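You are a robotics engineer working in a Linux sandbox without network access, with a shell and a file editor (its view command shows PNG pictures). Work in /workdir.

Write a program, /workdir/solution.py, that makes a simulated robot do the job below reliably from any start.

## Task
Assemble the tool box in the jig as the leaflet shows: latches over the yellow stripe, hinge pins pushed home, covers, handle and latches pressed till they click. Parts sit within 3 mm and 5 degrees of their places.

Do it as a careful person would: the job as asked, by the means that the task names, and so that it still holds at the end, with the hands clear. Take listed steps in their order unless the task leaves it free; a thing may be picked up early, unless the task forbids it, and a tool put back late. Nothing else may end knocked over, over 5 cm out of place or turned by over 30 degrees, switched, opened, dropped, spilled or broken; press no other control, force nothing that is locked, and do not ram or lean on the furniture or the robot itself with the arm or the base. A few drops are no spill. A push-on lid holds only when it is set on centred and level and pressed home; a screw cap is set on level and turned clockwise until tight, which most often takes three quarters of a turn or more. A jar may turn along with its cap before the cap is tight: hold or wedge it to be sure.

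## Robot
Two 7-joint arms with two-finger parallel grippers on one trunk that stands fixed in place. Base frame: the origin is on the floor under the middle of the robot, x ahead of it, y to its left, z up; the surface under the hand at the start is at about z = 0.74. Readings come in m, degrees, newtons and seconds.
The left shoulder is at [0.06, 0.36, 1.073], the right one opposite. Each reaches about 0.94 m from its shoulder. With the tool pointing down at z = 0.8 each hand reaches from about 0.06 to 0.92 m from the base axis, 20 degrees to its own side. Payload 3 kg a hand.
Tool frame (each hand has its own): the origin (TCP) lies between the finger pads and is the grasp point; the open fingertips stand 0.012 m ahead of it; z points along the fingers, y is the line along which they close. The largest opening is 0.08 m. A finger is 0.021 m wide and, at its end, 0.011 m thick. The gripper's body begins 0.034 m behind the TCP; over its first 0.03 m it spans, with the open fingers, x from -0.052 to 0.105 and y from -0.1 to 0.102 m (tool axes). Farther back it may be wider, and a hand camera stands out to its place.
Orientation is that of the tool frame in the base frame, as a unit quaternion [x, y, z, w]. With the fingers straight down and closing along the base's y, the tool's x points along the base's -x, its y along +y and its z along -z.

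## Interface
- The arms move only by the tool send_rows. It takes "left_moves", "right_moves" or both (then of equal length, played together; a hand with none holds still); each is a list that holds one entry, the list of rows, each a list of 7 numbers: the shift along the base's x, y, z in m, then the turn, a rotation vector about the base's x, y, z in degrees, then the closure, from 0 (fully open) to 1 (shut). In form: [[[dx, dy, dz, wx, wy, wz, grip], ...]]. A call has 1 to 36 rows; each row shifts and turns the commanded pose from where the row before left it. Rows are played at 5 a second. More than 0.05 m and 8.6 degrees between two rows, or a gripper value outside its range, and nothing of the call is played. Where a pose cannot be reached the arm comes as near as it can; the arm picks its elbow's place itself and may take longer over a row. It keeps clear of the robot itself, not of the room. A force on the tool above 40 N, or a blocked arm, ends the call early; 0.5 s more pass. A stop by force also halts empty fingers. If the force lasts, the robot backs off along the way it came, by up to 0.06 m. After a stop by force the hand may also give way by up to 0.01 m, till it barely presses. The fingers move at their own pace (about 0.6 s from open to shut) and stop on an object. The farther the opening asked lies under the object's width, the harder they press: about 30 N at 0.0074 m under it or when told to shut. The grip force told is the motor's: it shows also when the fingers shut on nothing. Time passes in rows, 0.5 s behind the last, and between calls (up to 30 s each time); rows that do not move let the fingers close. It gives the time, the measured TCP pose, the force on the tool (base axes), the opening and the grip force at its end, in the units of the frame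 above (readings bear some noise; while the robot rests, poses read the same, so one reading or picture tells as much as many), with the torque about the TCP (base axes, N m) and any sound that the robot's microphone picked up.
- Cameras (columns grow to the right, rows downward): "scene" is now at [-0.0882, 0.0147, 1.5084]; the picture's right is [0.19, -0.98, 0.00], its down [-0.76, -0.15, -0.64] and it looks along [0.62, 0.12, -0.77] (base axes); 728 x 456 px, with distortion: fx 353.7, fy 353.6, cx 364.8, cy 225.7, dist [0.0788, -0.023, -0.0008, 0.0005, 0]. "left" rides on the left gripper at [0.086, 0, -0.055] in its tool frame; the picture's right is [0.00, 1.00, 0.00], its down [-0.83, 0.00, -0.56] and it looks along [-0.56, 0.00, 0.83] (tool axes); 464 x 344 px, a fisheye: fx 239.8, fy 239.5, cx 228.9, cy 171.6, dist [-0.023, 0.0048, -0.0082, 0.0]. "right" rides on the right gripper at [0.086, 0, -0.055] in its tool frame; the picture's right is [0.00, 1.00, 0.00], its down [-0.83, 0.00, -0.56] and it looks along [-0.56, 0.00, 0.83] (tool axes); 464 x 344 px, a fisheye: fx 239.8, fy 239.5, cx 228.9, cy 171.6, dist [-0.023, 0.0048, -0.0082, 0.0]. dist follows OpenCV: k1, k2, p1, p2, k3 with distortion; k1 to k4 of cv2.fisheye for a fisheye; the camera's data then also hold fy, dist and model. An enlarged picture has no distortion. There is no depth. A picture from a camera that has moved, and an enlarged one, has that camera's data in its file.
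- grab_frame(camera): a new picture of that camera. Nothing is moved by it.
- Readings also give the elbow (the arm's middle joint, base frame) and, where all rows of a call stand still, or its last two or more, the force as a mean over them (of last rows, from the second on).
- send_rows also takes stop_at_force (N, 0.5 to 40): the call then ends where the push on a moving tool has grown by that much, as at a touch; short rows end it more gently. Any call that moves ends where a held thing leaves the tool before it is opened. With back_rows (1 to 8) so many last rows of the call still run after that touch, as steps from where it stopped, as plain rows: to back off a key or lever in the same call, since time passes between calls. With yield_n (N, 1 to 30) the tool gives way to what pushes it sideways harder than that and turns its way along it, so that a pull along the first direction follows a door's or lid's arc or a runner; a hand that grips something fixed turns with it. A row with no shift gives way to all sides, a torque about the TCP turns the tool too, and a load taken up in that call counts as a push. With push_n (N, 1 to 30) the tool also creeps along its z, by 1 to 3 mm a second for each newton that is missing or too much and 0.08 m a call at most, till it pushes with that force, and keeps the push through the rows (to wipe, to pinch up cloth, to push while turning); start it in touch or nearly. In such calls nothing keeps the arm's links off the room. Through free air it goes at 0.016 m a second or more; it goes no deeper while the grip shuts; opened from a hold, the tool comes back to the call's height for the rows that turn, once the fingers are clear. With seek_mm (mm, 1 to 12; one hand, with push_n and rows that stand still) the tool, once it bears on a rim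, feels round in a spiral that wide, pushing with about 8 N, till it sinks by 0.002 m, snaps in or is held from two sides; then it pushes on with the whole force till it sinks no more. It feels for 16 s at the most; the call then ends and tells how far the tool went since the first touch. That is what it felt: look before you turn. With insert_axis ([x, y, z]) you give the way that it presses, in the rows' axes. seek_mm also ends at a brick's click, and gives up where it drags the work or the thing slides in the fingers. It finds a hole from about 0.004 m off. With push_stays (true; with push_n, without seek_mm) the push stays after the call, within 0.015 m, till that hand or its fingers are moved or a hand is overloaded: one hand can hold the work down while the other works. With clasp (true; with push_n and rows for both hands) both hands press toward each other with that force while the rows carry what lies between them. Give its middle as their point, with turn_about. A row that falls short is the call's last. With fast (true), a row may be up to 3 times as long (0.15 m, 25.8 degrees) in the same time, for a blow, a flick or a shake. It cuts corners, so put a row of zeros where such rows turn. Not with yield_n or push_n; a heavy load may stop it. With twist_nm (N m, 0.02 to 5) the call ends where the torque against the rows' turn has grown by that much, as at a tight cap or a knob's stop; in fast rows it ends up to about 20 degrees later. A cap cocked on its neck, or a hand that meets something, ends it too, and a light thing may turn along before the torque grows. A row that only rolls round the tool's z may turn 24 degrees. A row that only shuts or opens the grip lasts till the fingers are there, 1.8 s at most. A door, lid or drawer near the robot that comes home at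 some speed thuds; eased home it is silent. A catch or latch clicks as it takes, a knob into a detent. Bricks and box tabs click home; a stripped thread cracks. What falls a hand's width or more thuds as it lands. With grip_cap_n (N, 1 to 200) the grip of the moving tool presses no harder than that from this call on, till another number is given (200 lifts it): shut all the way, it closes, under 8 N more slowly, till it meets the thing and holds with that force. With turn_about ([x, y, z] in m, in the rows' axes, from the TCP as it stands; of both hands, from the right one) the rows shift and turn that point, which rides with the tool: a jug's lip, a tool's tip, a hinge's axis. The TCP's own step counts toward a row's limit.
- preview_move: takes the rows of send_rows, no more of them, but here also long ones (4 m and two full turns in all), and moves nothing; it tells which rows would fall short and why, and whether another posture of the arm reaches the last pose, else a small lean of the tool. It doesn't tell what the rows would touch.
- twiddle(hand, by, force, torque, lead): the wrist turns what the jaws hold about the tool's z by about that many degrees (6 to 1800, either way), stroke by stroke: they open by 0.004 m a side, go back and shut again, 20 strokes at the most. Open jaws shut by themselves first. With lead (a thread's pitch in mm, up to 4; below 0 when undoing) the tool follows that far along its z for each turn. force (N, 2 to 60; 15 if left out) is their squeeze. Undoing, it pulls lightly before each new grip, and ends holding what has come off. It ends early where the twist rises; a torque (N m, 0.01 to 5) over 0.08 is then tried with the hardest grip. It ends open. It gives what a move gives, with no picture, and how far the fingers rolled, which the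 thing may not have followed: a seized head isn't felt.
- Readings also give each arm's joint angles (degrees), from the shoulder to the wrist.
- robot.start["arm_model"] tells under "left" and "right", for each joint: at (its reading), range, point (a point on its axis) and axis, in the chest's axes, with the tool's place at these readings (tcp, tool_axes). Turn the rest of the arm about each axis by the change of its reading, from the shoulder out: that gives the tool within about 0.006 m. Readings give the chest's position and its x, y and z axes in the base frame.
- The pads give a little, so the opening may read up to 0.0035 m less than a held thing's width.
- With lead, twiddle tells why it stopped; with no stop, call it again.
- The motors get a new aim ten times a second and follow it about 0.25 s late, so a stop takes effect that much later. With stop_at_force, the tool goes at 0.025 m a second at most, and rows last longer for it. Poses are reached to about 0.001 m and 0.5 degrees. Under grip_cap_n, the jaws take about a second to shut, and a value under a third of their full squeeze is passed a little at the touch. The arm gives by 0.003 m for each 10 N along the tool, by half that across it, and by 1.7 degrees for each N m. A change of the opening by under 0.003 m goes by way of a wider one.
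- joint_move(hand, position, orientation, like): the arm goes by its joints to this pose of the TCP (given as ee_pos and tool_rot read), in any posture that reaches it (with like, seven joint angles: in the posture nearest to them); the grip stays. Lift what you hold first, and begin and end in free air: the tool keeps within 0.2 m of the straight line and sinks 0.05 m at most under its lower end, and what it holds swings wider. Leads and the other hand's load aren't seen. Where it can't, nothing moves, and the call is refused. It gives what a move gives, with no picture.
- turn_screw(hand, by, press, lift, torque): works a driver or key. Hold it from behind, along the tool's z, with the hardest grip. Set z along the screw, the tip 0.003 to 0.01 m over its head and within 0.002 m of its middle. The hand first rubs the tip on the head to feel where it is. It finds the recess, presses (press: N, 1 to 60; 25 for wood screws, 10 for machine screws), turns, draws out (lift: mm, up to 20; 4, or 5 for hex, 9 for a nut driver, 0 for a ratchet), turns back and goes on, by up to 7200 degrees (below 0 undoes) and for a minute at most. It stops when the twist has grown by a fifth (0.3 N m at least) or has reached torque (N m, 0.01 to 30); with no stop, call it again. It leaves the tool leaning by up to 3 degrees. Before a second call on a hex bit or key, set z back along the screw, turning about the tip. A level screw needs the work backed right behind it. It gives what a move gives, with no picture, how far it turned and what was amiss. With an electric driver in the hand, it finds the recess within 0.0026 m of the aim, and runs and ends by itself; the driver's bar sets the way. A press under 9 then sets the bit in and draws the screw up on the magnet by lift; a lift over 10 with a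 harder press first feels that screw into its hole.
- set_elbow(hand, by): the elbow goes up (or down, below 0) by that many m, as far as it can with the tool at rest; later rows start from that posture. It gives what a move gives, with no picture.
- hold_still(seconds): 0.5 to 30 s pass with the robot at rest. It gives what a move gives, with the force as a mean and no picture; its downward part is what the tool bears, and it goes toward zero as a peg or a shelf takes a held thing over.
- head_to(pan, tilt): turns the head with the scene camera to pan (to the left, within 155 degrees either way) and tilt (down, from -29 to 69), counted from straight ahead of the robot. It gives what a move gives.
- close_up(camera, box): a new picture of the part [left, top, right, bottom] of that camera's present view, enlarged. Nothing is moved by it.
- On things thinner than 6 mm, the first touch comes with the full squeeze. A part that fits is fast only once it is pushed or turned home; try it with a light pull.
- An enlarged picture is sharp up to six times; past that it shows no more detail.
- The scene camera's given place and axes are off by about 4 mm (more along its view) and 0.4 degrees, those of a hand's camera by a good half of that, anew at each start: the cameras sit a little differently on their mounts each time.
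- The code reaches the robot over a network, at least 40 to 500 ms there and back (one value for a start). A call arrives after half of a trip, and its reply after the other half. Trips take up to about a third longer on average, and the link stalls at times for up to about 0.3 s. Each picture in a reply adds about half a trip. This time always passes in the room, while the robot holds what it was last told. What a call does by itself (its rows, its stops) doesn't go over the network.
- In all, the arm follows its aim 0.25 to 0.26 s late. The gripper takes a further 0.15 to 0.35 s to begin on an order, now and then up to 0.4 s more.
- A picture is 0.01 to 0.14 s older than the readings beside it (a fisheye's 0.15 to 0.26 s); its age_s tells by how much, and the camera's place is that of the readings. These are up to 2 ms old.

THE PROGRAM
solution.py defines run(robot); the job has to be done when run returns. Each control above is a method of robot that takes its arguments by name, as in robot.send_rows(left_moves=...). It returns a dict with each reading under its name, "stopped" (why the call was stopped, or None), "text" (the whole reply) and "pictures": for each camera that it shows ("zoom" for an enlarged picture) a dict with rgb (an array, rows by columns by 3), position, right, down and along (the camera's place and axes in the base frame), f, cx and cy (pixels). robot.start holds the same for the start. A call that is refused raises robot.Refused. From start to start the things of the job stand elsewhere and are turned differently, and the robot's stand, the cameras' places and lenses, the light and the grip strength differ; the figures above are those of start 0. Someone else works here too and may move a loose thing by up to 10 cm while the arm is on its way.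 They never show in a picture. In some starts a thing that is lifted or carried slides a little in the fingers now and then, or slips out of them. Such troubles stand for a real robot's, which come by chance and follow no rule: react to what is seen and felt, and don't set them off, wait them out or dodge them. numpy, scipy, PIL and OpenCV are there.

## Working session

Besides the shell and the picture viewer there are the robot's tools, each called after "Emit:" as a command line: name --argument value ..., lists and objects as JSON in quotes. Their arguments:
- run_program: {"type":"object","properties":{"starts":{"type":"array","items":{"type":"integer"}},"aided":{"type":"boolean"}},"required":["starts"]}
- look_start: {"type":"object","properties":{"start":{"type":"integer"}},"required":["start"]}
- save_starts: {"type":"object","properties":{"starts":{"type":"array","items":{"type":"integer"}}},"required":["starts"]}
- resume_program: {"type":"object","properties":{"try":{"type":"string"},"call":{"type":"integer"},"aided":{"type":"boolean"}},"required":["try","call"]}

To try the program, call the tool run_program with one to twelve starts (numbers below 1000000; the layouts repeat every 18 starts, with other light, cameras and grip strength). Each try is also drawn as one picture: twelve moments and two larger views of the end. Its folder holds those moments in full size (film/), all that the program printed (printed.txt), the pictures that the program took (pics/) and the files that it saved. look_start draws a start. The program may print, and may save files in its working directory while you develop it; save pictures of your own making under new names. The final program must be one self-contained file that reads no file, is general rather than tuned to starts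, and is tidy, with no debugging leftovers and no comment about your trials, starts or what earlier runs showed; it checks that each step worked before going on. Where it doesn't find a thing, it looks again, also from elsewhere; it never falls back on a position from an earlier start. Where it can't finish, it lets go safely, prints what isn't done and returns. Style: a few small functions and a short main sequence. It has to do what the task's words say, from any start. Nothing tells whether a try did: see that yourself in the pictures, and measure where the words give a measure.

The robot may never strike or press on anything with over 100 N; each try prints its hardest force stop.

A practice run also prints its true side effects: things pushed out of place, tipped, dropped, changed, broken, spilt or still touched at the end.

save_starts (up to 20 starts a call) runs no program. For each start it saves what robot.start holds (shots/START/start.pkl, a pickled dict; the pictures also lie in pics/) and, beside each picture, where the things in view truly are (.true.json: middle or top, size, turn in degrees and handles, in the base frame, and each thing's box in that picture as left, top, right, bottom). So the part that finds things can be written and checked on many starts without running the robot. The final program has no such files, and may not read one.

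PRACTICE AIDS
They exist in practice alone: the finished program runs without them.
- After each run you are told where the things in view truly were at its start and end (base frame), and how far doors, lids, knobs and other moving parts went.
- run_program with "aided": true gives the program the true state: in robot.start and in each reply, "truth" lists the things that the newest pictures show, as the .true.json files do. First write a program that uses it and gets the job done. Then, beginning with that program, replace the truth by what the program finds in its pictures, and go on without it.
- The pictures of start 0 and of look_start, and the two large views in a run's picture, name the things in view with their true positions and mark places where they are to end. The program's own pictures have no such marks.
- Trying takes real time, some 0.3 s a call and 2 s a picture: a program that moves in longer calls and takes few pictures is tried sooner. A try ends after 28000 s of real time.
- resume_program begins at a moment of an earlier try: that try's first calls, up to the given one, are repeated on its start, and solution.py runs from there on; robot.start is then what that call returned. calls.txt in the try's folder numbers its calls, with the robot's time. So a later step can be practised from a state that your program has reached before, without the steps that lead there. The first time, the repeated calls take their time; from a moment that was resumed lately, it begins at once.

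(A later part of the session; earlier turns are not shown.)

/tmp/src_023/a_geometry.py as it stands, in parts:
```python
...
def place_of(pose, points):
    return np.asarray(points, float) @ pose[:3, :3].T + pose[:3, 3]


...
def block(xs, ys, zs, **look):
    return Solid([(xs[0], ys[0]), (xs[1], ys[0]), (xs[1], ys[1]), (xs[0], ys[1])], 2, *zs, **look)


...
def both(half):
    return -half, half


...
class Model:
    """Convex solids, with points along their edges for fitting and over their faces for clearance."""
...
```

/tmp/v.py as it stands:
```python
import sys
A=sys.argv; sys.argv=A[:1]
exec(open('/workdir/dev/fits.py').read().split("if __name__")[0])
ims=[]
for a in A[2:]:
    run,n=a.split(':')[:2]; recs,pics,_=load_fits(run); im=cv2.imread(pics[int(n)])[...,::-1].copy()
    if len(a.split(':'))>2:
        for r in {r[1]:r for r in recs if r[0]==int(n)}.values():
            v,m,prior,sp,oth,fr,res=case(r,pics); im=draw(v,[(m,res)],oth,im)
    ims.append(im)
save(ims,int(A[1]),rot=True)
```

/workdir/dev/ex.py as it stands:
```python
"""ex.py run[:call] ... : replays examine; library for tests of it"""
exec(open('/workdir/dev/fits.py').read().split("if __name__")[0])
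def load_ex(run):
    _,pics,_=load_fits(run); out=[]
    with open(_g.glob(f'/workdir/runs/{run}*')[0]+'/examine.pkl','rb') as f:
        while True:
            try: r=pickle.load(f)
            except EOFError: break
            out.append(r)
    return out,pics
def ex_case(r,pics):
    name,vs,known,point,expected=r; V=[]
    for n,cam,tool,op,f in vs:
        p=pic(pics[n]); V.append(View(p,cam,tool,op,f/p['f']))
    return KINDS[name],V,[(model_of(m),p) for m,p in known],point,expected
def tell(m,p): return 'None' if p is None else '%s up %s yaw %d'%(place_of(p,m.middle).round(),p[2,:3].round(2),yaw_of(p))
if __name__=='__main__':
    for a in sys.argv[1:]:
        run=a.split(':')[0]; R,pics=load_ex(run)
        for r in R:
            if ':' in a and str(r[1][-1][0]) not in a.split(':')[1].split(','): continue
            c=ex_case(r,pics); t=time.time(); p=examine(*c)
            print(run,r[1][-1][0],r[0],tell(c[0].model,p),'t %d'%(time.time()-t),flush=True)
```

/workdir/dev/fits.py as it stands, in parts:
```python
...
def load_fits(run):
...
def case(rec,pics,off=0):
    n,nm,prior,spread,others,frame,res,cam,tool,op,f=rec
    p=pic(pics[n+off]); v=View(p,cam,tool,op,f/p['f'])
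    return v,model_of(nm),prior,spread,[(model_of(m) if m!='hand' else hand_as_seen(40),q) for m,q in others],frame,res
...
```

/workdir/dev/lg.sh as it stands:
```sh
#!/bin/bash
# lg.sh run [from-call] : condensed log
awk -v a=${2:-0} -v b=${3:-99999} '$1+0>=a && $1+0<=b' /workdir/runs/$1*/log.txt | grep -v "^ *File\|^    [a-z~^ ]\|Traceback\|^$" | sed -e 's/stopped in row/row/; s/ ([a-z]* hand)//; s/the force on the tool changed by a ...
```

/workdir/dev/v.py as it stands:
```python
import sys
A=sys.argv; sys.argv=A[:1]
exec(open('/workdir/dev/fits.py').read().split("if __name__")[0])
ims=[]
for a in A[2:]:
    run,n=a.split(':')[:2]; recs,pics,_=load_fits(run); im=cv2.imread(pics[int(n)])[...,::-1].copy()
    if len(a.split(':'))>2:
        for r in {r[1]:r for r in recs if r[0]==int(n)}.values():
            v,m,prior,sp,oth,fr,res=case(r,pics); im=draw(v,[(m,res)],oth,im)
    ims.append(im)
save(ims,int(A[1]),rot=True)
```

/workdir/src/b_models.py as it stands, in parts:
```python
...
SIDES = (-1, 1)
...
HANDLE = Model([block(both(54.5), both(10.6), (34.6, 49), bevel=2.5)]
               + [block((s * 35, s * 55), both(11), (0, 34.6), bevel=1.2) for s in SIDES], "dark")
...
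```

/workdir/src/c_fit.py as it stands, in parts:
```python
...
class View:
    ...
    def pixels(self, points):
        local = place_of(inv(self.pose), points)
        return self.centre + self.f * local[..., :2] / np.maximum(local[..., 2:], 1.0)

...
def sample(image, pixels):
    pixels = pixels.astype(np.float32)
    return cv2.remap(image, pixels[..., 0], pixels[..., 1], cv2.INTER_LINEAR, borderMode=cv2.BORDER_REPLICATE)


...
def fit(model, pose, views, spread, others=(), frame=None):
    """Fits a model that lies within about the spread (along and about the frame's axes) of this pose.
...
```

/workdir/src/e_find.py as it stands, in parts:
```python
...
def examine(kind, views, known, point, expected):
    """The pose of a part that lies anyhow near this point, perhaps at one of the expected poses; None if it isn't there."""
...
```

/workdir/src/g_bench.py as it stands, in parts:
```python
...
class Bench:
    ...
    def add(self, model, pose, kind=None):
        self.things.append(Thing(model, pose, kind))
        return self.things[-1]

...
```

```bash
cd /workdir; grep -n "fit LATCH" runs/029_start28/log.txt | awk '{print $1,$2,$6}' | sed -n '1,400p' | awk '$3>=770 && $3<=860 {printf "%s ",$3}'; python dev/v.py 4 029_start28:779:d 029_start28:783:d 029_start28:881 029_start28:885 029_start28:889 029_start28:1343 029_start28:1347 029_start28:1351 2>&1 | tail -3
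```

```text
782 789 789 789 789 789 789 789 793 793 793 793 793 793 793 799 799 799 799 799 799 799 805 805 805 805 805 805 805 811 811 811 811 811 811 811 817 817 817 817 817 817 817 822 822 822 822 822 822 822 827 827 827 827 827 827 827 832 832 832 832 832 832 832 837 837 837 837 837 837 837 842 842 842 842 842 842 842 848 848 848 848 848 848 848     run,n=a.split(':')[:2]; recs,pics,_=load_fits(run); im=cv2.imread(pics[int(n)])[...,::-1].copy()
                                                                      ~~~~^^^^^^^^
KeyError: 779
```

```bash
cd /workdir; awk '$1>=782 && $1<=856' runs/029_start28/all.txt | cut -c1-75 | sed -n '1,14p;50,70p'; python dev/v.py 4 029_start28:765:d 029_start28:766:d 029_start28:782 029_start28:789 029_start28:793 029_start28:848 029_start28:885 029_start28:1347 2>&1 | tail -3
```

```text
783 1314.7 l 1  [684.6 -18.  916.4] [0.4, 0.3, 0.1] 2.8 [23 36  3 94 49 41 
784 1315.4 l 1  [684.9 -17.7 916.7] [0.0, 0.9, -0.4] 2.8 [23 36  3 94 49 42
785 1318.4 l 12 6 [687.2 -18.  906.2] [0.0, -0.6, 2.3] 2.8 [23 37  3 93 50 
786 1322.8 l 19 10 [687.8 -17.7 865.9] [-1.4, 0.4, 0.6] 2.8 [23 42  4 92 51
787 1323.9 l 3 22 [688.2 -18.  862.6] [-1.6, -0.4, 3.4] 2.8 [23 42  4 92 51
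788 1327.3 l 10 10 [686.2 -18.1 921.2] [-1.1, 0.6, 0.6] 2.8 [23 36  3 94 49
790 1330.1 l 2  [685.4 -17.2 912.9] [-1.2, 0.6, 0.5] 2.8 [26 36  0 93 43 42
791 1333.0 l 12 6 [686.7 -17.1 906.7] [0.1, 0.4, 1.8] 2.8 [26 37  0 93 43 4
792 1334.4 l 4 10 [687.  -17.2 916.7] [0.1, 0.2, 0.0] 2.8 [26 36  0 93 43 4
794 1337.2 l 3  [687.1 -15.4 916.9] [-0.7, 0.4, 0.0] 2.8 [14 37 11 95 64 44
795 1338.0 l 1  [686.3 -14.  917.6] [0.4, 0.1, -0.3] 2.8 [14 37 11 95 64 44
796 1341.0 l 12 6 [686.8 -15.2 905.9] [-0.2, 1.0, -0.2] 2.8 [14 38 11 95 64
797 1342.8 l 19 10 [687.5 -14.7 899.5] [0.3, -0.1, 0.4] 2.8 [14 39 11 94 64
798 1344.7 l 5 10 [687.5 -16.7 923.5] [-0.2, -0.8, -0.4] 2.8 [14 37 11 95 6
843 1430.7 l 1  [688.5 -19.  921.6] [0.7, -0.1, 0.1] 2.8 [15 37 11 95 57 41
844 1431.5 l 1  [688.2 -20.6 920.6] [-0.3, -0.3, -0.8] 2.8 [16 37 11 95 57 
845 1434.2 l 11 6 [687.2 -20.3 911.1] [0.0, 0.2, -1.4] 2.8 [15 38 11 95 57 
846 1436.6 l 19 10 [687.2 -19.9 900.2] [-1.0, 0.5, 0.4] 3.1 [15 39 11 94 57
847 1438.7 l 6 10 [685.4 -18.6 925.5] [0.1, 0.2, -0.4] 2.8 [15 36 11 95 57 
849 1442.0 l 2  [683.5 -17.2 920.3] [0.5, 0.1, -0.2] 2.8 [15 36 11 96 57 41
850 1442.8 l 1  [683.5 -16.3 920. ] [-0.8, 0.0, 0.2] 2.8 [15 36 11 96 57 41
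851 1443.5 l 1  [683.5 -16.3 921.2] [0.0, -0.7, 0.1] 2.8 [15 36 11 96 57 41
852 1446.3 l 11 6 [683.9 -16.4 910.7] [0.6, 0.3, 0.3] 2.8 [15 37 12 96 58 4
853 1450.7 l 19 10 [685.3 -16.8 870.6] [-0.4, -0.9, 0.3] 2.8 [15 41 12 94 5
854 1451.9 l 3 22 [685.6 -17.3 866.1] [-2.2, -1.1, 1.4] 2.8 [15 42 12 94 59
855 1453.1 l 1  [685.7 -17.3 866.1] [-0.4, 0.9, -0.6] 10.9 [15 42 12 94 59 
856 1454.2 l 3  [685.  -17.2 879.3] [0.5, -0.3, 0.4] 10.9 [15 40 12 95 59 3
```

View /workdir/pics/m.png

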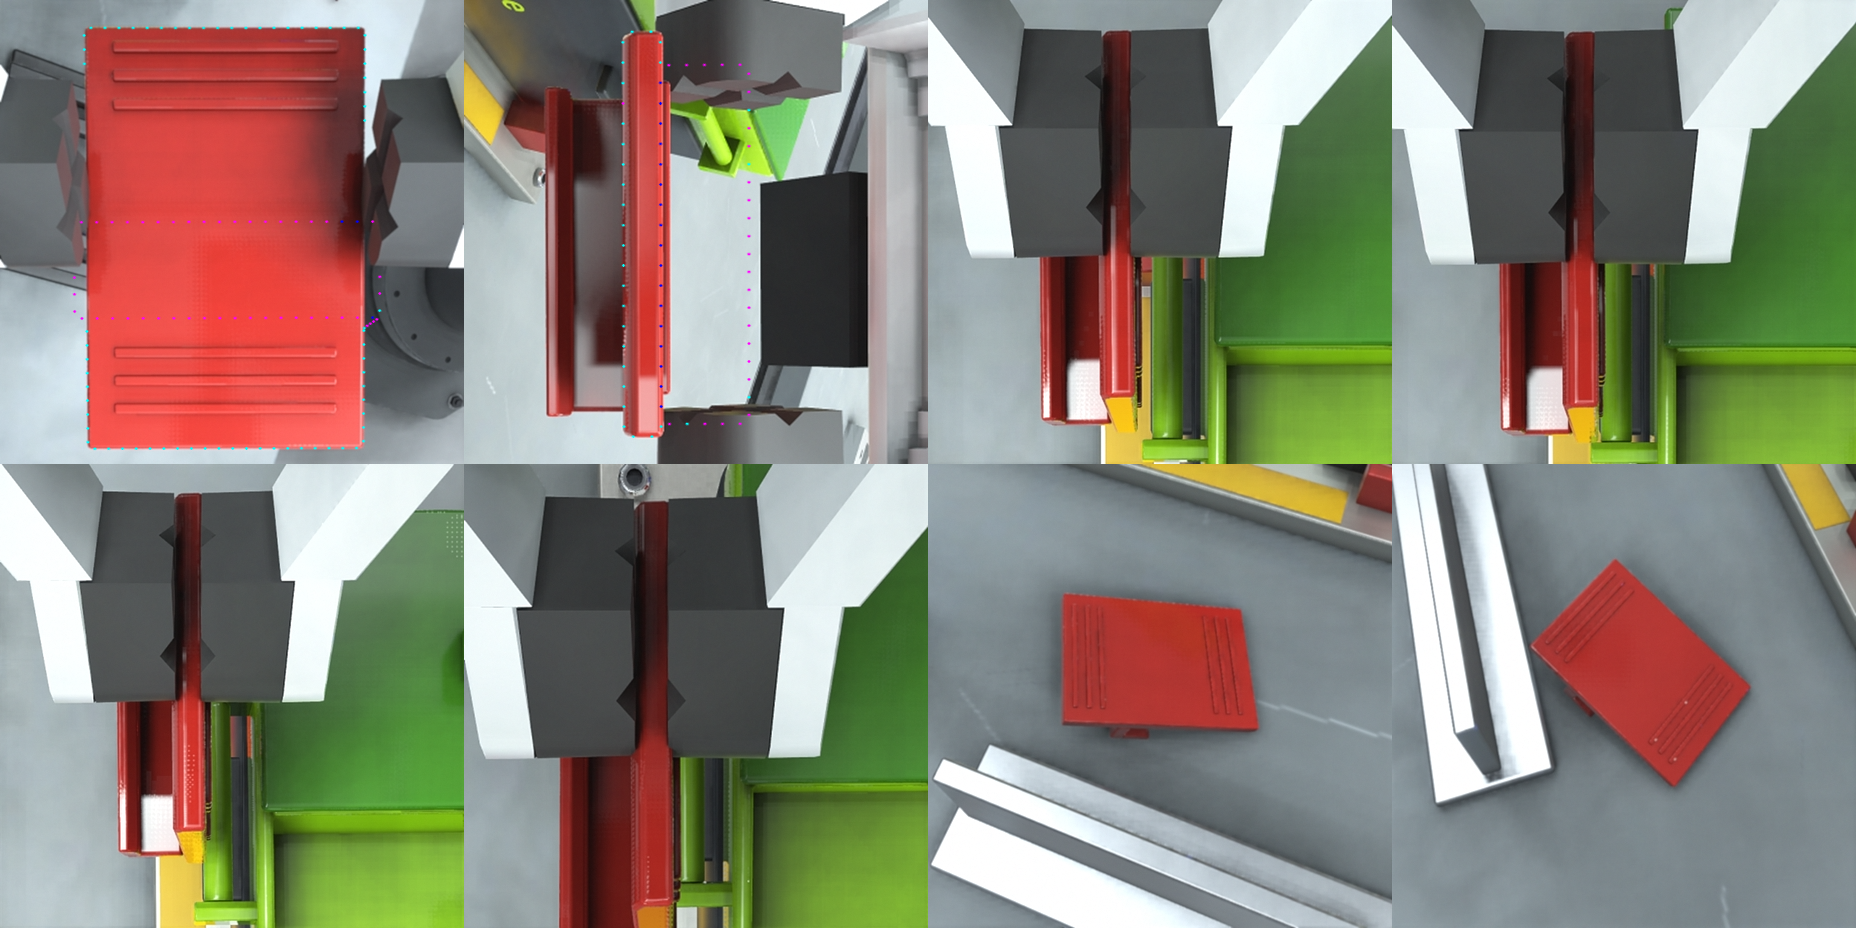

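```bash
cd /workdir; f() { W=$4 dev/lg.sh 029_start$1 $2 $3 | grep -v "study\|search" | sed 's/post \[[-0-9 ]*\]//; s/pic [0-9]* //'; echo; }; f 20 116 256 150 | awk '!/fit BODY/ || !seen[$1]++' | head -48; f 33 500 620 150 | awk '!/fit HANDLE/ || !seen[$1]++' | grep -v "fit LID" | head -30
```

```text
116 171.8 examined latch [108, 112, 116] [374.7 -132 758.5] (array([373 , -134.3, 749.6]), [-0.13, 0.99, -0.02], -175) real 0
116 171.8 === assemble body [0 0 0] real 210
116 171.8 set_aside HOLDER@[600 -226 747]
124 190.3 fit HOLDER d [-0 0.4 0.1 -0 -0 0.4] q 0.95 0.64 mid [600 -225.9 747.1] yaw 81.6
124 190.3 pick HOLDER@[600 -226 747] Hold(right c0.2 w22 at [602 -226 759] spin -8 lean [2 12] )
127 198.7 closed 20.6 of 22 F [-0.2 1.1 -0.5]
128 200.3 set_down Hold(right c0.2 w22 at [633 -258 759] spin 59 lean [-10 6] )
132 205.2 fit HOLDER d [-0.3 0.2 0.4 -0.3 1.1 -0.1] q 0.92 0.64 mid [631.4 -261.6 776.8] yaw 150.0
133 208.0 ! right row 8: TOUCH [] at [633.5 -258.8 759.8] F [-0.5, 0.6, 0.0] w 20.6
133 208.0 let go [260.4 17.5 -11.5 0 0.2 -120] F [-0.5 0.6 0]
142 224.1 fit red d [1.1 2.4 -0.1 0 -0 3.5] q 0.71 0.71 mid [497.1 275.6 769.1] yaw 104.0
142 224.1 fit BODY d [0.3 0.4 0.2 -0 -0 0.2] q 0.69 0.67 mid [691.8 390.3 784.7] yaw -121.9
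142 224.1 pick BODY@[692 390 785] Hold(left c0.0 w2 at [742 359 800] spin -121 lean [0 -0] )
145 230.6 closed 2.6 of 2.5 F [0.1 1.4 1]
146 232.2 insert Hold(left c0.0 w2 at [678 -0 812] spin -90 lean [0 0] ) JIG@[615 -0 761] [0 0 0 0 0 0]
152 239.5 fit BODY d [1 0.2 -0.8 -0.1 1.4 0.3] q 0.79 0.59 mid [619.6 2.6 826.6] yaw -90.3
152 239.5 fit JIG d [0 -0 0 0 0 0] q 0.00 0.00 mid [614.9 -0.1 761] yaw -90.0
155 246.6 ! left row 9: TOUCH [] at [679.3 0.4 820.1] F [0.0, 3.4, -0.7] w 2.6
157 248.5 fit BODY d [0.5 0.2 -0.4 -0.1 0.4 -0.1] q 0.81 0.62 mid [617.5 -2.3 826.4] yaw -89.5
157 248.5 fit JIG d [0 -0 0 0 0 0] q 0.00 0.00 mid [614.9 -0.1 761] yaw -90.0
163 259.3 ! left row 8: TOUCH [] at [678.1 0.4 819.9] F [-0.3, 1.7, -1.1] w 2.6
165 261.2 fit BODY d [-0.2 -0.2 -1.1 -0 -0.4 0] q 0.38 0.49 mid [618.8 -1.8 827.6] yaw -89.9
165 261.2 fit JIG d [0 -0 0 0 0 0] q 0.00 0.00 mid [614.9 -0.1 761] yaw -90.0
168 269.1 ! left row 11: TOUCH [] at [678.4 -2 827.1] F [0.9, 0.7, -3.5] w 2.6
170 270.7 fit BODY d [-0.4 -0.1 -0.7 0.1 -0.5 0] q 0.47 0.68 mid [618.8 -2.3 827.6] yaw -89.7
170 270.7 fit JIG d [0 -0 0 0 0 0] q 0.00 0.00 mid [614.9 -0.1 761] yaw -90.0
175 281.2 ! left row 8: TOUCH [] at [678.7 -3.2 821.4] F [0.3, 0.7, -0.8] w 2.7
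177 283.0 fit BODY d [0.3 0.1 -0.5 0.1 0.3 -0.1] q 0.78 0.56 mid [618.8 -0.1 826.8] yaw -89.6
177 283.0 fit JIG d [0 -0 0 0 0 0] q 0.00 0.00 mid [614.9 -0.1 761] yaw -90.0
179 288.4 ! left row 8: TOUCH [] at [677.3 -1.5 830.7] F [1.0, -0.2, -0.3] w 2.6
181 289.8 fit BODY d [-0.1 -0 -0.7 0.1 -0.1 -0] q 0.84 0.54 mid [617.9 -1 826.9] yaw -89.8
181 289.8 fit JIG d [0 -0 0 0 0 0] q 0.00 0.00 mid [614.9 -0.1 761] yaw -90.0
184 297.9 ! left row 7: TOUCH [] at [680.1 -3.1 821.5] F [-0.1, 0.5, -1.7] w 2.6
186 299.8 fit BODY d [0.1 -0 0.5 0 0.2 -0] q 0.78 0.58 mid [619.4 -0.1 824.5] yaw -89.8
186 299.8 fit JIG d [0 -0 0 0 0 0] q 0.00 0.00 mid [614.9 -0.1 761] yaw -90.0
189 306.8 ! left row 11: TOUCH [] at [677.1 -3.3 828.9] F [0.2, -0.1, -2.5] w 2.6
191 308.3 fit BODY d [-0 -0 0.7 -0.2 0 0.1] q 0.78 0.56 mid [618.7 -0.3 826.3] yaw -89.8
191 308.3 fit JIG d [0 -0 0 0 0 0] q 0.00 0.00 mid [614.9 -0.1 761] yaw -90.0
195 317.5 ! left row 8: TOUCH [] at [679.1 0 820.2] F [0.1, 0.5, -3.0] w 2.6
197 319.4 fit BODY d [-0.5 -0.1 0.2 0.1 -0.9 0] q 0.30 0.60 mid [619 0.3 825.5] yaw -90.2
197 319.4 fit JIG d [0 -0 0 0 0 0] q 0.00 0.00 mid [614.9 -0.1 761] yaw -90.0
200 327.6 ! left row 8: TOUCH [] at [678 0.9 819.5] F [-0.1, 0.2, -3.1] w 2.6
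202 329.5 fit BODY d [-0 0 -0.1 -0.1 0.1 -0] q 0.76 0.58 mid [618.8 0.6 825.8] yaw -90.1
202 329.5 fit JIG d [0 -0 0 0 0 0] q 0.00 0.00 mid [614.9 -0.1 761] yaw -90.0
205 337.4 ! left row 8: TOUCH [] at [678.7 -5.7 821.6] F [0.0, -0.3, -1.6] w 2.6
207 339.2 fit BODY d [-0.3 -0 1.2 0.1 -0.3 0] q 0.44 0.64 mid [619.4 -0.6 824.9] yaw -90.1
207 339.2 fit JIG d [0 -0 0 0 0 0] q 0.00 0.00 mid [614.9 -0.1 761] yaw -90.0
209 344.6 ! left row 9: TOUCH [] at [677 0.6 830.7] F [2.0, -0.4, -1.2] w 2.6
501 832.5 closed 21.2 of 21.2 F [-0.1 0.5 0.5]
502 834.1 insert Hold(left c0.3 w21 at [665 -50 871] spin -89 lean [-0 0] ) LID@[667 -50 832] [0 0 10 0 0 0]
507 840.6 fit HANDLE d [0 -0.1 -1 0.4 -1.7 0.3] q 0.47 0.28 mid [665.9 -50.5 876.4] yaw 89.6
512 848.1 ! left row 5: TOUCH [] at [665 -60.8 887.8] F [0.3, 0.4, 0.9] w 21.2
514 849.3 fit HANDLE d [0.1 -0 0.5 -0.1 1.8 0.2] q 0.53 0.33 mid [665.5 -49.3 874.3] yaw 89.7
519 856.5 ! left row 5: TOUCH [] at [665.3 -61.3 888] F [-0.5, -0.6, 1.3] w 21.2
521 857.8 fit HANDLE d [0.2 -0 0.3 -0.1 1.7 0.2] q 0.57 0.39 mid [664.9 -48.1 874.3] yaw 90.2
523 862.5 ! left row 5: TOUCH [] at [665.1 -57.5 885.5] F [-0.6, 2.3, 0.8] w 21.2
525 863.8 fit HANDLE d [0.1 -0.1 0.3 -0.3 1.5 0.2] q 0.57 0.33 mid [664.6 -49 875.4] yaw 90.0
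530 871.2 ! left row 5: TOUCH [] at [664.3 -62.5 887.4] F [0.4, -0.7, 0.1] w 21.2
532 872.4 fit HANDLE d [0.2 -0 0.5 -0.1 1.9 0.2] q 0.55 0.33 mid [663.9 -48.1 874.3] yaw 90.1
537 880.2 ! left row 5: TOUCH [] at [663.4 -59.7 887.6] F [-0.3, 0.4, 1.8] w 21.2
539 881.4 fit HANDLE d [0 -0 0.3 -0.2 1.3 0.2] q 0.55 0.28 mid [664.7 -48 873.7] yaw 89.8
544 889.2 ! left row 5: TOUCH [] at [666.7 -60.3 887.3] F [-0.6, 2.1, 1.4] w 21.2
546 890.4 fit HANDLE d [0.1 -0 0.5 -0.1 1.9 0.2] q 0.56 0.33 mid [663.9 -50.1 874.7] yaw 90.2
550 897.6 ! left row 7: TOUCH [] at [663.7 -62.3 886] F [0.1, 1.0, 0.9] w 21.2
552 898.9 fit HANDLE d [0.7 -0.1 0.1 -0.1 -0.4 -0] q 0.63 0.28 mid [665.4 -49 874.2] yaw 89.9
554 904.4 ! left row 7: TOUCH [] at [668 -61.7 886.2] F [-1.2, -0.7, 1.5] w 21.2
556 905.6 fit HANDLE d [0.9 -0 -0.1 -0 -0.3 0.1] q 0.66 0.22 mid [665.6 -49.5 874.1] yaw 90.0
558 910.6 ! left row 5: TOUCH [] at [665.6 -60.9 886.5] F [0.9, 0.3, 1.7] w 21.2
560 911.9 fit HANDLE d [1.8 -0.1 0.1 -0.1 -0.5 0.1] q 0.68 0.33 mid [665.5 -49.5 874.4] yaw 89.9
562 917.1 ! left row 7: TOUCH [] at [665.8 -68.9 886.6] F [0.3, -0.6, 0.5] w 21.2
564 918.4 fit HANDLE d [0.6 0 0.2 -0 1.1 -0] q 0.71 0.39 mid [665.8 -50.4 873.6] yaw 90.3
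569 926.0 ! left row 5: TOUCH [] at [664.3 -63.2 886.8] F [0.6, 0.1, 2.1] w 21.2
571 927.2 fit HANDLE d [0.5 0.1 0.3 0 0.9 -0] q 0.70 0.33 mid [665.5 -49.2 874.5] yaw 90.2
576 935.1 ! left row 5: TOUCH [] at [667 -67.5 886.9] F [0.5, -0.6, 0.7] w 21.2
578 936.4 fit HANDLE d [0.3 0.1 0.1 0.1 0.4 -0.1] q 0.66 0.39 mid [664.5 -50.2 874.5] yaw 90.4
580 940.8 ! left row 5: TOUCH [] at [662.9 -63.8 886.8] F [-0.1, 0.4, 1.8] w 21.2
582 942.1 fit HANDLE d [0.2 0 0.1 0 0.5 0] q 0.67 0.33 mid [664.7 -50.3 875] yaw 90.2
587 949.8 ! left row 5: TOUCH [] at [668.2 -70.7 886.4] F [0.1, -1.1, 1.7] w 21.2
```

```bash
cd /workdir; W=190 dev/lg.sh 029_start33 488 512; W=190 dev/lg.sh 029_start33 606 690 | grep -v "study\|search" | awk '!/fit HANDLE/ || !seen[$1]++' | cut -c1-150; W=150 dev/lg.sh 029_start20 250 385 | grep -v "study\|search" | awk '!/fit BODY/ || !seen[$1]++'| cut -c1-130;  python dev/v.py 4 029_start33:498:d 029_start33:507:d 029_start33:521:d 029_start33:582:d 029_start20:152:d 029_start20:177:d 029_start20:202:d 029_start20:142:d
```

```text
491 813.4 fit COVER pic 491 d [0 -0.4 -0.2 0.1 -0 0] q 0.89 0.83 mid [665.4 -150.1 853.6] yaw 90.0
491 813.4 off [0.1 -0.4 0]
491 813.4 === assemble handle [0 0 10.3] real 903
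498 826.6 fit HANDLE pic 498 d [0.5 -1 0.2 -0 0 -0.1] q 0.63 0.33 mid [754.7 199.1 764.7] yaw 29.9
498 826.6 pick HANDLE@[755 199 765] Hold(left c0.0 w21 at [755 199 784] spin -150 lean [-0 0] post [13 50 0 84 0 44 -137])
501 832.5 closed 21.2 of 21.2 F [-0.1 0.5 0.5]
502 834.1 insert Hold(left c0.3 w21 at [665 -50 871] spin -89 lean [-0 0] post [34 45 0 80 0 54 -55]) LID@[667 -50 832] [0 0 10 0 0 0]
507 840.6 fit HANDLE pic 507 d [0 -0.1 -1 0.4 -1.7 0.3] q 0.47 0.28 mid [665.9 -50.5 876.4] yaw 89.6
507 840.6 fit HANDLE pic 507 d [0.7 0.2 -3.4 0.6 -3.1 0.1] q 0.51 0.33 mid [666.2 -50.4 878.8] yaw 89.8
507 840.6 fit HANDLE pic 507 d [0.3 0.1 -2.8 0.2 -16.7 0.1] q 0.49 0.17 mid [666.2 -50.3 878.1] yaw 89.8
507 840.6 fit HANDLE pic 507 d [0.6 0.2 -3.1 0.5 12 0.3] q 0.51 0.28 mid [666.1 -50.4 878.5] yaw 89.7
507 840.6 fit HANDLE pic 507 d [-7.3 0 8.3 -2.6 -3.6 0.3] q 0.55 0.17 mid [667 -48.6 869.4] yaw 91.1
507 840.6 fit HANDLE pic 507 d [10.7 0.1 -2.7 0.2 23.6 -0.3] q 0.55 0.44 mid [666.3 -41.5 878.1] yaw 90.2
507 840.6 fit LID pic 507 d [0.1 0.4 -0.1 0 0 0.1] q 0.93 0.61 mid [667.8 -49.6 832.2] yaw -89.9
512 848.1 ! left row 5: TOUCH [] at [665 -60.8 887.8] F [0.3, 0.4, 0.9] w 21.2
606 977.7 ! left row 6: TOUCH [] at [669 -69.9 885.8] F [0.9, -0.1, 0.6] w 21.2
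608 979.0 fit HANDLE pic 608 d [1.5 -0.1 -0.1 -0.1 -0.2 0.1] q 0.62 0.39 mid [666.3 -49.4 875.2] yaw 90.0
608 979.0 fit LID pic 608 d [0.3 0.1 0 0 -0 -0] q 0.75 0.87 mid [667.8 -51.3 832] yaw -89.9
613 986.4 ! left row 4: TOUCH [] at [665.2 -71.1 886.2] F [0.9, 1.2, -0.1] w 21.2
615 987.7 fit HANDLE pic 615 d [1.3 -0 -0.1 -0.1 -0 0.1] q 0.67 0.50 mid [665.4 -49.5 874.2] yaw 89.8
615 987.7 fit LID pic 615 d [0.1 0.1 -0 0 0 -0.1] q 0.88 0.86 mid [667.9 -51.2 831.9] yaw -90.0
617 992.8 ! left row 6: TOUCH [] at [667.7 -70.3 886] F [1.2, -0.2, -0.1] w 21.2
618 993.7 TROUBLE the handle does not go in
619 994.9 set_down Hold(left c0.0 w21 at [754 200 784] spin -150 lean [0 0] post [12 50 0 84 0 44 -137])
623 1002.2 fit HANDLE pic 623 d [-0.1 0 0 -0 0.2 0.2] q 0.24 0.00 mid [755 200.9 795.7] yaw 29.8
624 1005.3 ! left row 9: TOUCH [] at [746.6 195.6 788.7] F [0.4, -0.1, 0.7] w 21.2
624 1005.3 let go [-247.5 84.9 -3.8 0.4 0.1 119.7] F [0.4 -0.1 0.7]
658 1048.6 examined handle [650, 654, 658] [756.1 201.2 770.7] (array([745.9, 195.6, 764.5]), [0.0, -0.0, 1.0], 30) real 0
658 1048.6 === assemble handle [0 0 10.3] real 1313
662 1058.6 fit HANDLE pic 662 d [0.1 0.7 0.1 0.1 -0 0.6] q 0.62 0.33 mid [746.1 196.3 764.6] yaw 30.2
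662 1058.6 pick HANDLE@[746 196 765] Hold(left c0.8 w21 at [744 195 786] spin 30 lean [6 -10] post [14 46 0 95 -16 30 58])
665 1064.8 closed 21.3 of 21.2 F [-0.1 1.6 -0.7]
666 1066.4 insert Hold(left c4.0 w21 at [665 -49 872] spin -89 lean [-12 -0] post [32 42 0 87 14 44 -67]) LID@[668 -51 832] [0 0 10 0 0 0]
671 1073.8 fit HANDLE pic 671 d [-0 -0.3 -0.6 0.6 -0.4 0.8] q 0.62 0.22 mid [664.8 -50.2 874.9] yaw 89.4
671 1073.8 fit LID pic 671 d [-0.3 0.1 -0.1 0 0 -0] q 0.78 0.60 mid [668 -50.9 831.8] yaw -89.9
673 1079.2 ! left row 11: TOUCH [] at [666.2 -49.8 882.3] F [-2.4, 0.5, 1.1] w 21.3
675 1080.8 fit HANDLE pic 675 d [0.1 -0.3 0.1 0 -0.2 0.3] q 0.62 0.22 mid [666 -51.3 874.8] yaw 89.9
675 1080.8 fit LID pic 675 d [0.5 0.5 0 0 0 -0.1] q 0.91 0.77 mid [668.4 -51.6 831.9] yaw -90.0
679 1089.2 ! left ['heard: snap'] at [665.8 -49.5 871.8] F [-1.4, 2.2, 5.7] w 21.3
679 1089.2 let go [1.6 0.6 75 0.2 -0 -179.9] F [-1.4 2.2 5.7]
683 1093.7 fit HANDLE pic 683 d [-0.7 0 0.5 0 0 0.5] q 0.70 0.44 mid [665.6 -52 851.3] yaw 90.6
683 1093.7 off [-0.7 0.1 0.5]
683 1093.7 === assemble latch [-75.2 -79.7 46.7] real 1370
687 1106.8 fit LATCH pic 687 d [-0.6 -0.7 -0.1 0 0 -0.2] q 0.94 0.66 mid [405 -59.3 749.5] yaw 103.8
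687 1106.8 pick LATCH@[405 -59 750] Hold(left c4.9 w40 at [398 -61 759] spin -165 lean [9 -40] post [57 33 0 124 -83 37 -31])
690 1117.3 closed 39.2 of 40 F [0.6 0 0.1]
252 425.6 ! left row 8: TOUCH [] at [679.5 0.7 819.6] F [0.4, -0.1, -2.1] w 2.6
253 426.9 TROUBLE the body does not go in
254 428.1 set_down Hold(left c0.0 w2 at [716 375 800] spin -90 lean [0 0] post [-1 40 0 101 0 37 -91])
258 434.1 fit BODY pic 258 d [-0.1 -0.2 -0.5 0.5 0.1 -0.2] q 0.79 0.52 mid [659.9 375.3 817.5] yaw -89.8
259 436.8 ! left row 8: TOUCH [] at [717 372.8 807.2] F [0.8, 0.0, -2.7] w 2.6
259 436.8 let go [-375.1 38.5 -2.5 -0.4 0.4 0.3] F [0.8 0 -2.7]
293 475.9 examined body [285, 289, 293] [637.2 303.2 789.6] (array([658.1, 370.4, 784.5]), [-0.0, -0.0, 1.0], -90) real 0
293 475.9 === assemble body [0 0 0] real 597
297 483.5 fit BODY pic 297 d [-0.3 1.3 -0.1 0 0.3 -0.2] q 0.76 0.58 mid [657.7 371.7 784.4] yaw -89.8
297 483.5 pick BODY@[658 372 784] Hold(left c1.1 w2 at [590 369 802] spin -89 lean [12 0] post [0 25 0 128 -26 28 -66])
300 489.5 closed 2.6 of 2.5 F [-0.8 -0.4 -0.7]
301 491.1 insert Hold(left c0.2 w2 at [551 -3 814] spin -90 lean [12 -0] post [38 35 0 106 -13 46 -41]) JIG@[615 -0 761] [0 0 0 0 
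302 492.4 TROUBLE the body has slipped out of the fingers
303 493.2 ! left row 1: the held thing left the tool [] at [591 367 905.8] F [0.2, 0.2, 0.5] w 0.0
338 530.7 examined body [330, 334, 338] [638.5 302.6 790.5] None real 115
350 573.4 examined body [342, 346, 350] [722 444.2 778.7] (array([660.9, 369.8, 782.8]), [0.01, 0.01, 1.0], -91) real 121
350 573.4 === assemble body [0 0 0] real 920
354 608.2 fit BODY pic 354 d [0.9 -0.7 0.1 0.2 -0.1 0.2] q 0.71 0.61 mid [661.9 369.2 783] yaw -90.6
354 608.2 pick BODY@[662 369 783] Hold(left c1.4 w2 at [594 367 800] spin -90 lean [12 -1] post [0 26 0 128 -26 27 -66])
357 614.3 closed 2.9 of 2.5 F [-0.4 0.6 -0.5]
358 616.0 insert Hold(left c0.2 w2 at [551 -3 814] spin -90 lean [12 -0] post [38 35 0 106 -13 46 -41]) JIG@[615 -0 761] [0 0 0 0 
363 623.3 fit BODY pic 363 d [1.3 0.3 -3.6 0.1 -0.1 -0.1] q 0.80 0.60 mid [619.3 0.6 830.8] yaw -90.0
363 623.3 fit JIG pic 363 d [-0.3 -0.1 0 -0 0 0] q 0.67 0.00 mid [614.8 0.2 761] yaw -90.0
366 630.6 let go [0.3 0.5 1.8 0.2 -0.4 0] F [-2.1 1.2 3.5]
370 635.6 fit BODY pic 370 d [-0.5 0.3 1.6 -0.4 0.1 0.1] q 0.89 0.79 mid [619.3 0.5 798.1] yaw -89.9
370 635.6 off [-0.6 0 0.1]
370 635.6 === assemble divider [-43 0 4] real 977
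378 648.7 fit DIVIDER pic 378 d [-0.2 -0 -0.2 -0 0.1 -0.1] q 0.93 0.58 mid [438.3 187.4 771.8] yaw -90.1
378 648.7 pick DIVIDER@[438 187 772] Hold(right c0.0 w3 at [438 187 795] spin 0 lean [-0 0] post [55 42 0 99 0 38 55])
381 654.3 closed 2.3 of 3 F [-0.2 -0.4 0]
382 655.9 insert Hold(right c0.0 w3 at [615 43 807] spin 0 lean [0 0] post [35 44 0 93 0 42 35]) BODY@[619 0 796] [-43 0 4 0 0 0]
```

View /workdir/pics/m.png

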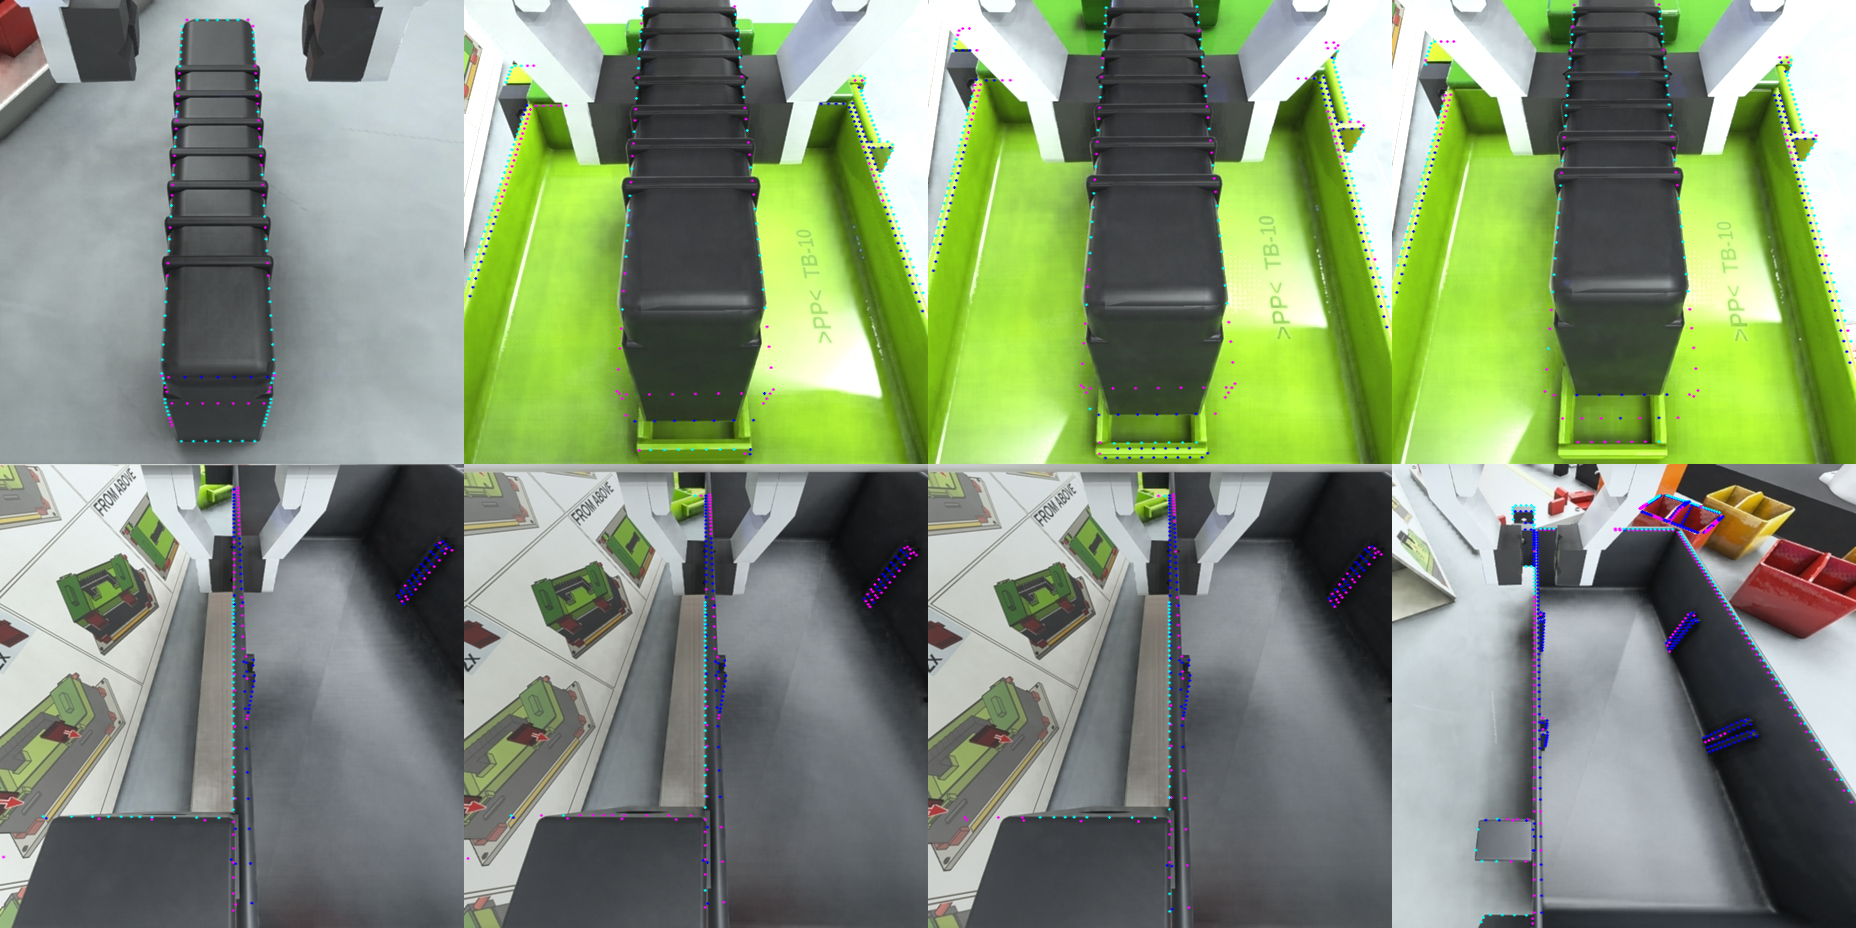

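```bash
cd /workdir; grep -h "fit HANDLE" runs/029_start{18,24,39,26}/log.txt | awk '{print $1,$14,$15,$16,$17}' | tr '\n' ';'; cat > /tmp/t5.py <<'EOF'
exec(open('/workdir/dev/fits.py').read().split("if __name__")[0])
ims=[]
for run,n in (('029_start33',498),('029_start33',662),('029_start33',683),('029_start26',644)):
    recs,pics,_=load_fits(run); rs=[r for r in recs if r[0]==n and r[1]=='HANDLE']
    if not rs: continue
    v,m,prior,sp,oth,fr,res=case(rs[-1],pics)
    S=8; xs,ys=np.meshgrid(np.arange(-65*S,65*S)/S,np.arange(-18*S,18*S)/S)
    P=np.stack([xs,ys,0*xs+49],-1); im=np.clip(sample(v.rgb,v.pixels(place_of(res,P)))*1.8,0,255).astype('u1')
    for x in range(-60,61,10): cv2.line(im,((x+65)*S,0),((x+65)*S,20),(255,0,0),1)
    for y in (-11,11): cv2.line(im,(0,(y+18)*S),(30,(y+18)*S),(255,0,0),1)
    ims.append(im)
R,=[0]
exec(open('/workdir/dev/ex.py').read().split("\nif __name__")[0].split('[0])\n',1)[1])
R,pics=load_ex('029_start20'); r=[r for r in R if r[0]=='handle'][0]; c=ex_case(r,pics); p=examine(*c)
for v in c[1][:2]:
    s=np.sign(p[2,1]); S=8; xs,zs=np.meshgrid(np.arange(-65*S,65*S)/S,np.arange(-6*S,56*S)/S)
    im=np.clip(sample(v.rgb,v.pixels(place_of(p,np.stack([xs,0*xs+s*11,zs],-1))))*1.8,0,255).astype('u1')
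    for x in range(-60,61,10): cv2.line(im,((x+65)*S,0),((x+65)*S,20),(255,0,0),1)
    for z in (0,10,20,30,34.6,40,49): cv2.line(im,(0,int((z+6)*S)),(30,int((z+6)*S)),(255,0,0),1)
    ims.append(im)
cv2.imwrite('/workdir/pics/m.png',np.vstack(ims[:2]+ims[-2:])[...,::-1])
EOF
python /tmp/t5.py
```

```text
423 q 0.82 0.42 mid;512 0.4] q 0.67 0.33;521 0.1] q 0.62 0.28;528 q 0.71 0.72 mid;262 1.2] q 0.56 0.39;270 q 0.77 0.28 mid;468 -0.4] q 0.56 0.28;477 q 0.64 0.28 mid;484 -0.1] q 0.67 0.33;423 q 0.65 0.33 mid;431 q 0.67 0.44 mid;595 q 0.61 0.28 mid;604 ] q 0.67 0.17;611 0.4] q 0.66 0.11;116 q 0.61 0.33 mid;124 q 0.46 0.39 mid;124 0.1] q 0.47 0.33;124 0. ] q 0.48;124 0. ] q 0.49;124 q 0.40 0.06 mid;124 q 0.40 0.28 mid;131 q 0.63 0.44 mid;137 -0. ] q 0.63;142 -0.1] q 0.62 0.33;148 q 0.28 0.11 mid;148 q 0.65 0.72 mid;148 0.1] q 0.21 0.39;148 q 0.66 0.72 mid;148 0.5] q 0.36 0.11;148 0.8] q 0.43 0.00;570 -0.] q 0.00 0.00;611 -0.1] q 0.17 0.06;611 -0.3] q 0.21 0.06;648 q 0.62 0.33 mid;657 0.4] q 0.73 0.22;664 0.2] q 0.72 0.00;
```

View /workdir/pics/m.png

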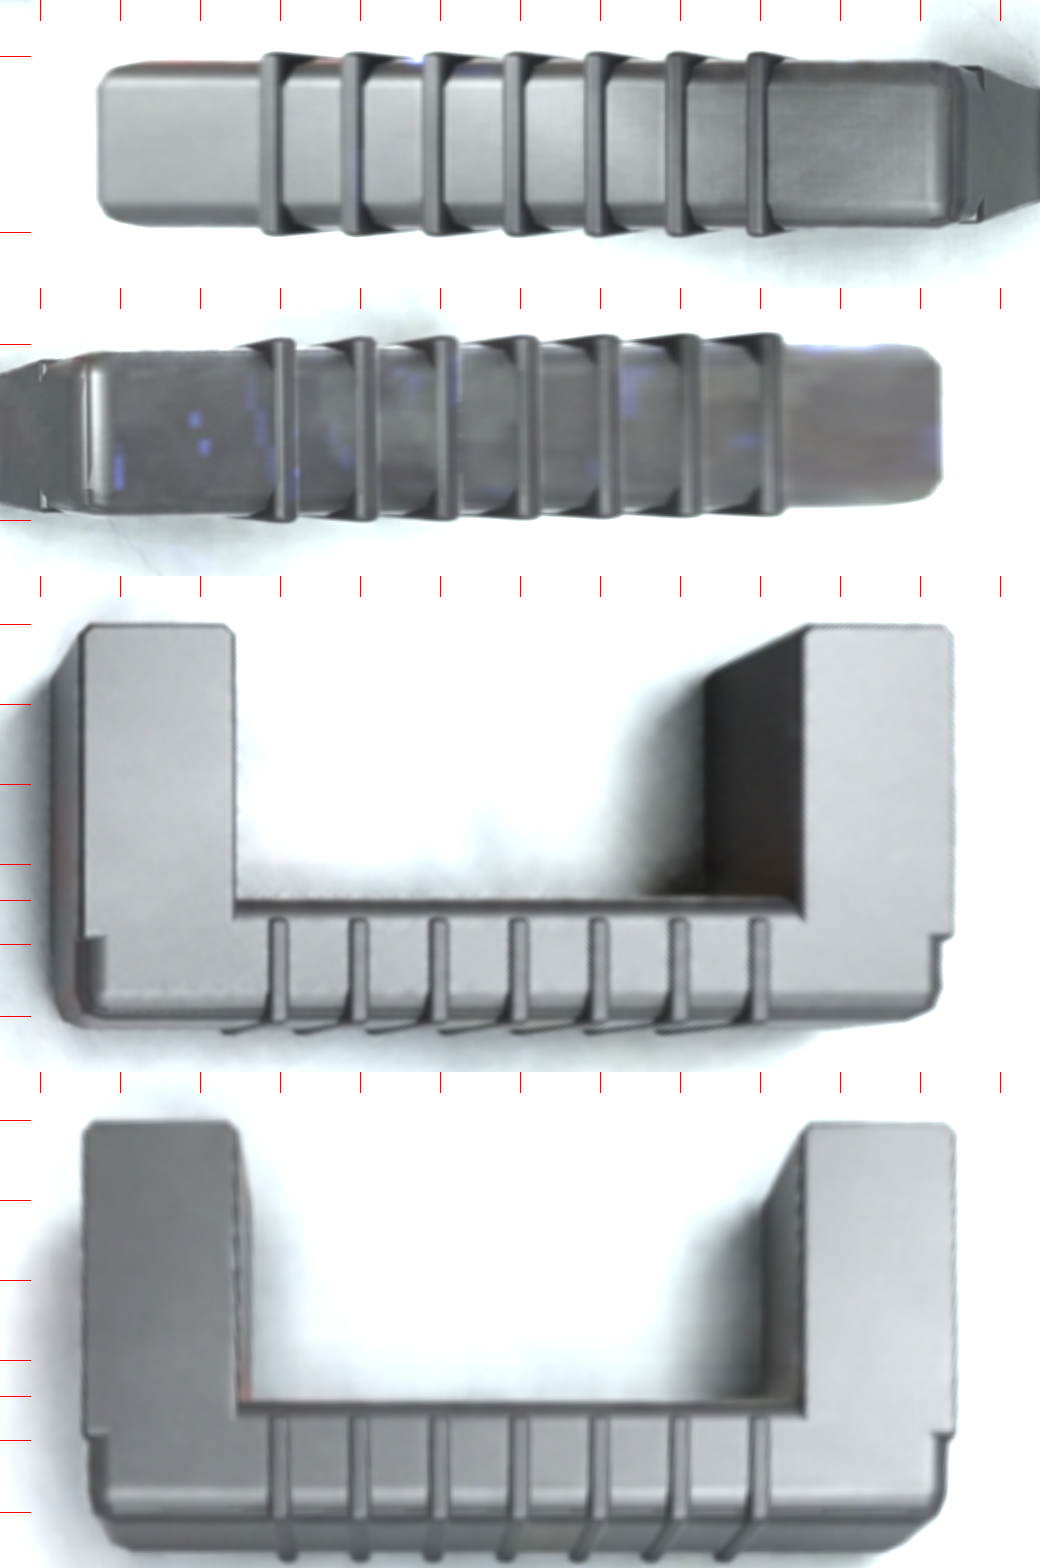

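```bash
cd /workdir; cat > /tmp/t6.py <<'EOF'
exec(open('/workdir/dev/fits.py').read().split("if __name__")[0])
cases=[]
for run,ns in (('029_start33',(498,507,662,671,683)),('029_start18',(423,512,521,528)),('029_start24',(262,270,468,477,484)),('029_start26',(595,604,648,657,664)),('029_start39',None),('029_start20',None),('029_start28',None)):
    recs,pics,_=load_fits(run); seen=set()
    for r in recs:
        if r[1]=='HANDLE' and (ns is None or r[0] in ns) and r[0] not in seen: seen.add(r[0]); cases.append((run[-2:],r[0],case(r,pics)))
def H(bx=53,by=10.5,bb=2.3,px=54.4,py=10.5,pb=1.2,ry=11.5,rz=50,rw=1.2,step=3,ribs=True):
    return Model([block(both(bx),both(by),(34.8,49),bevel=bb)]+[block((s*35.6,s*px),both(py),(0,39.2),bevel=pb) for s in SIDES]+[block((x-rw,x+rw),both(ry),(36.7,rz),bevel=1) for x in range(-30,31,10) if ribs],'dark',step)
def ev(m,show=False):
    q=[]
    for run,n,(v,_,prior,sp,oth,fr,res) in cases:
        f=fit(m,prior,[v],sp,oth,fr); q.append(f[1:3])
        if show: print(run,n,'%.2f %.2f'%f[1:3],end='; ')
    return np.mean(q,0),np.percentile(q,15,axis=0)
print('old',ev(HANDLE)); print('new',ev(H(),True))
for k in (dict(by=10.2,py=10.2),dict(by=10.8,py=10.8),dict(ry=11.2),dict(ry=11.8),dict(rz=50.5),dict(bb=1.8),dict(bb=2.8),dict(px=54.8),dict(step=2)): print(k,ev(H(**k)))
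EOF
python /tmp/t6.py
```

```text
old (array([0.63, 0.28]), array([0.56, 0.03]))
33 498 0.76 0.47; 33 507 0.77 0.74; 33 662 0.76 0.74; 33 671 0.64 0.68; 33 683 0.59 0.82; 18 423 0.69 0.05; 18 512 0.41 0.88; 18 521 0.51 0.82; 18 528 0.88 0.91; 24 262 0.69 0.71; 24 270 0.76 0.56; 24 468 0.75 0.76; 24 477 0.63 0.83; 24 484 0.82 0.83; 26 648 0.71 0.62; 26 657 0.75 0.64; 26 664 0.78 0.73; 39 423 0.42 0.85; 39 431 0.79 0.57; 39 595 0.35 0.48; 39 604 0.59 0.71; 39 611 0.83 0.77; 20 507 0.76 0.50; 20 776 0.64 0.53; 20 786 0.76 0.71; 20 792 0.79 0.68; 20 793 0.49 0.93; 20 808 0.70 0.91; 20 816 0.88 0.94; 28 117 0.41 0.88; 28 125 0.89 0.70; 28 585 0.00 0.00; 28 606 0.00 0.00; 28 626 0.73 0.57; 28 635 0.59 0.76; 28 642 0.58 0.79; new (array([0.64, 0.67]), array([0.44, 0.51]))
{'by': 10.2, 'py': 10.2} (array([0.64, 0.67]), array([0.48, 0.53]))
{'by': 10.8, 'py': 10.8} (array([0.66, 0.69]), array([0.43, 0.54]))
{'ry': 11.2} (array([0.68, 0.65]), array([0.56, 0.53]))
{'ry': 11.8} (array([0.6 , 0.68]), array([0.51, 0.6 ]))
{'rz': 50.5} (array([0.65, 0.69]), array([0.49, 0.62]))
{'bb': 1.8} (array([0.68, 0.67]), array([0.57, 0.51]))
{'bb': 2.8} (array([0.66, 0.66]), array([0.53, 0.49]))
{'px': 54.8} (array([0.66, 0.68]), array([0.43, 0.55]))
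{'step': 2} (array([0.69, 0.67]), array([0.61, 0.57]))
```

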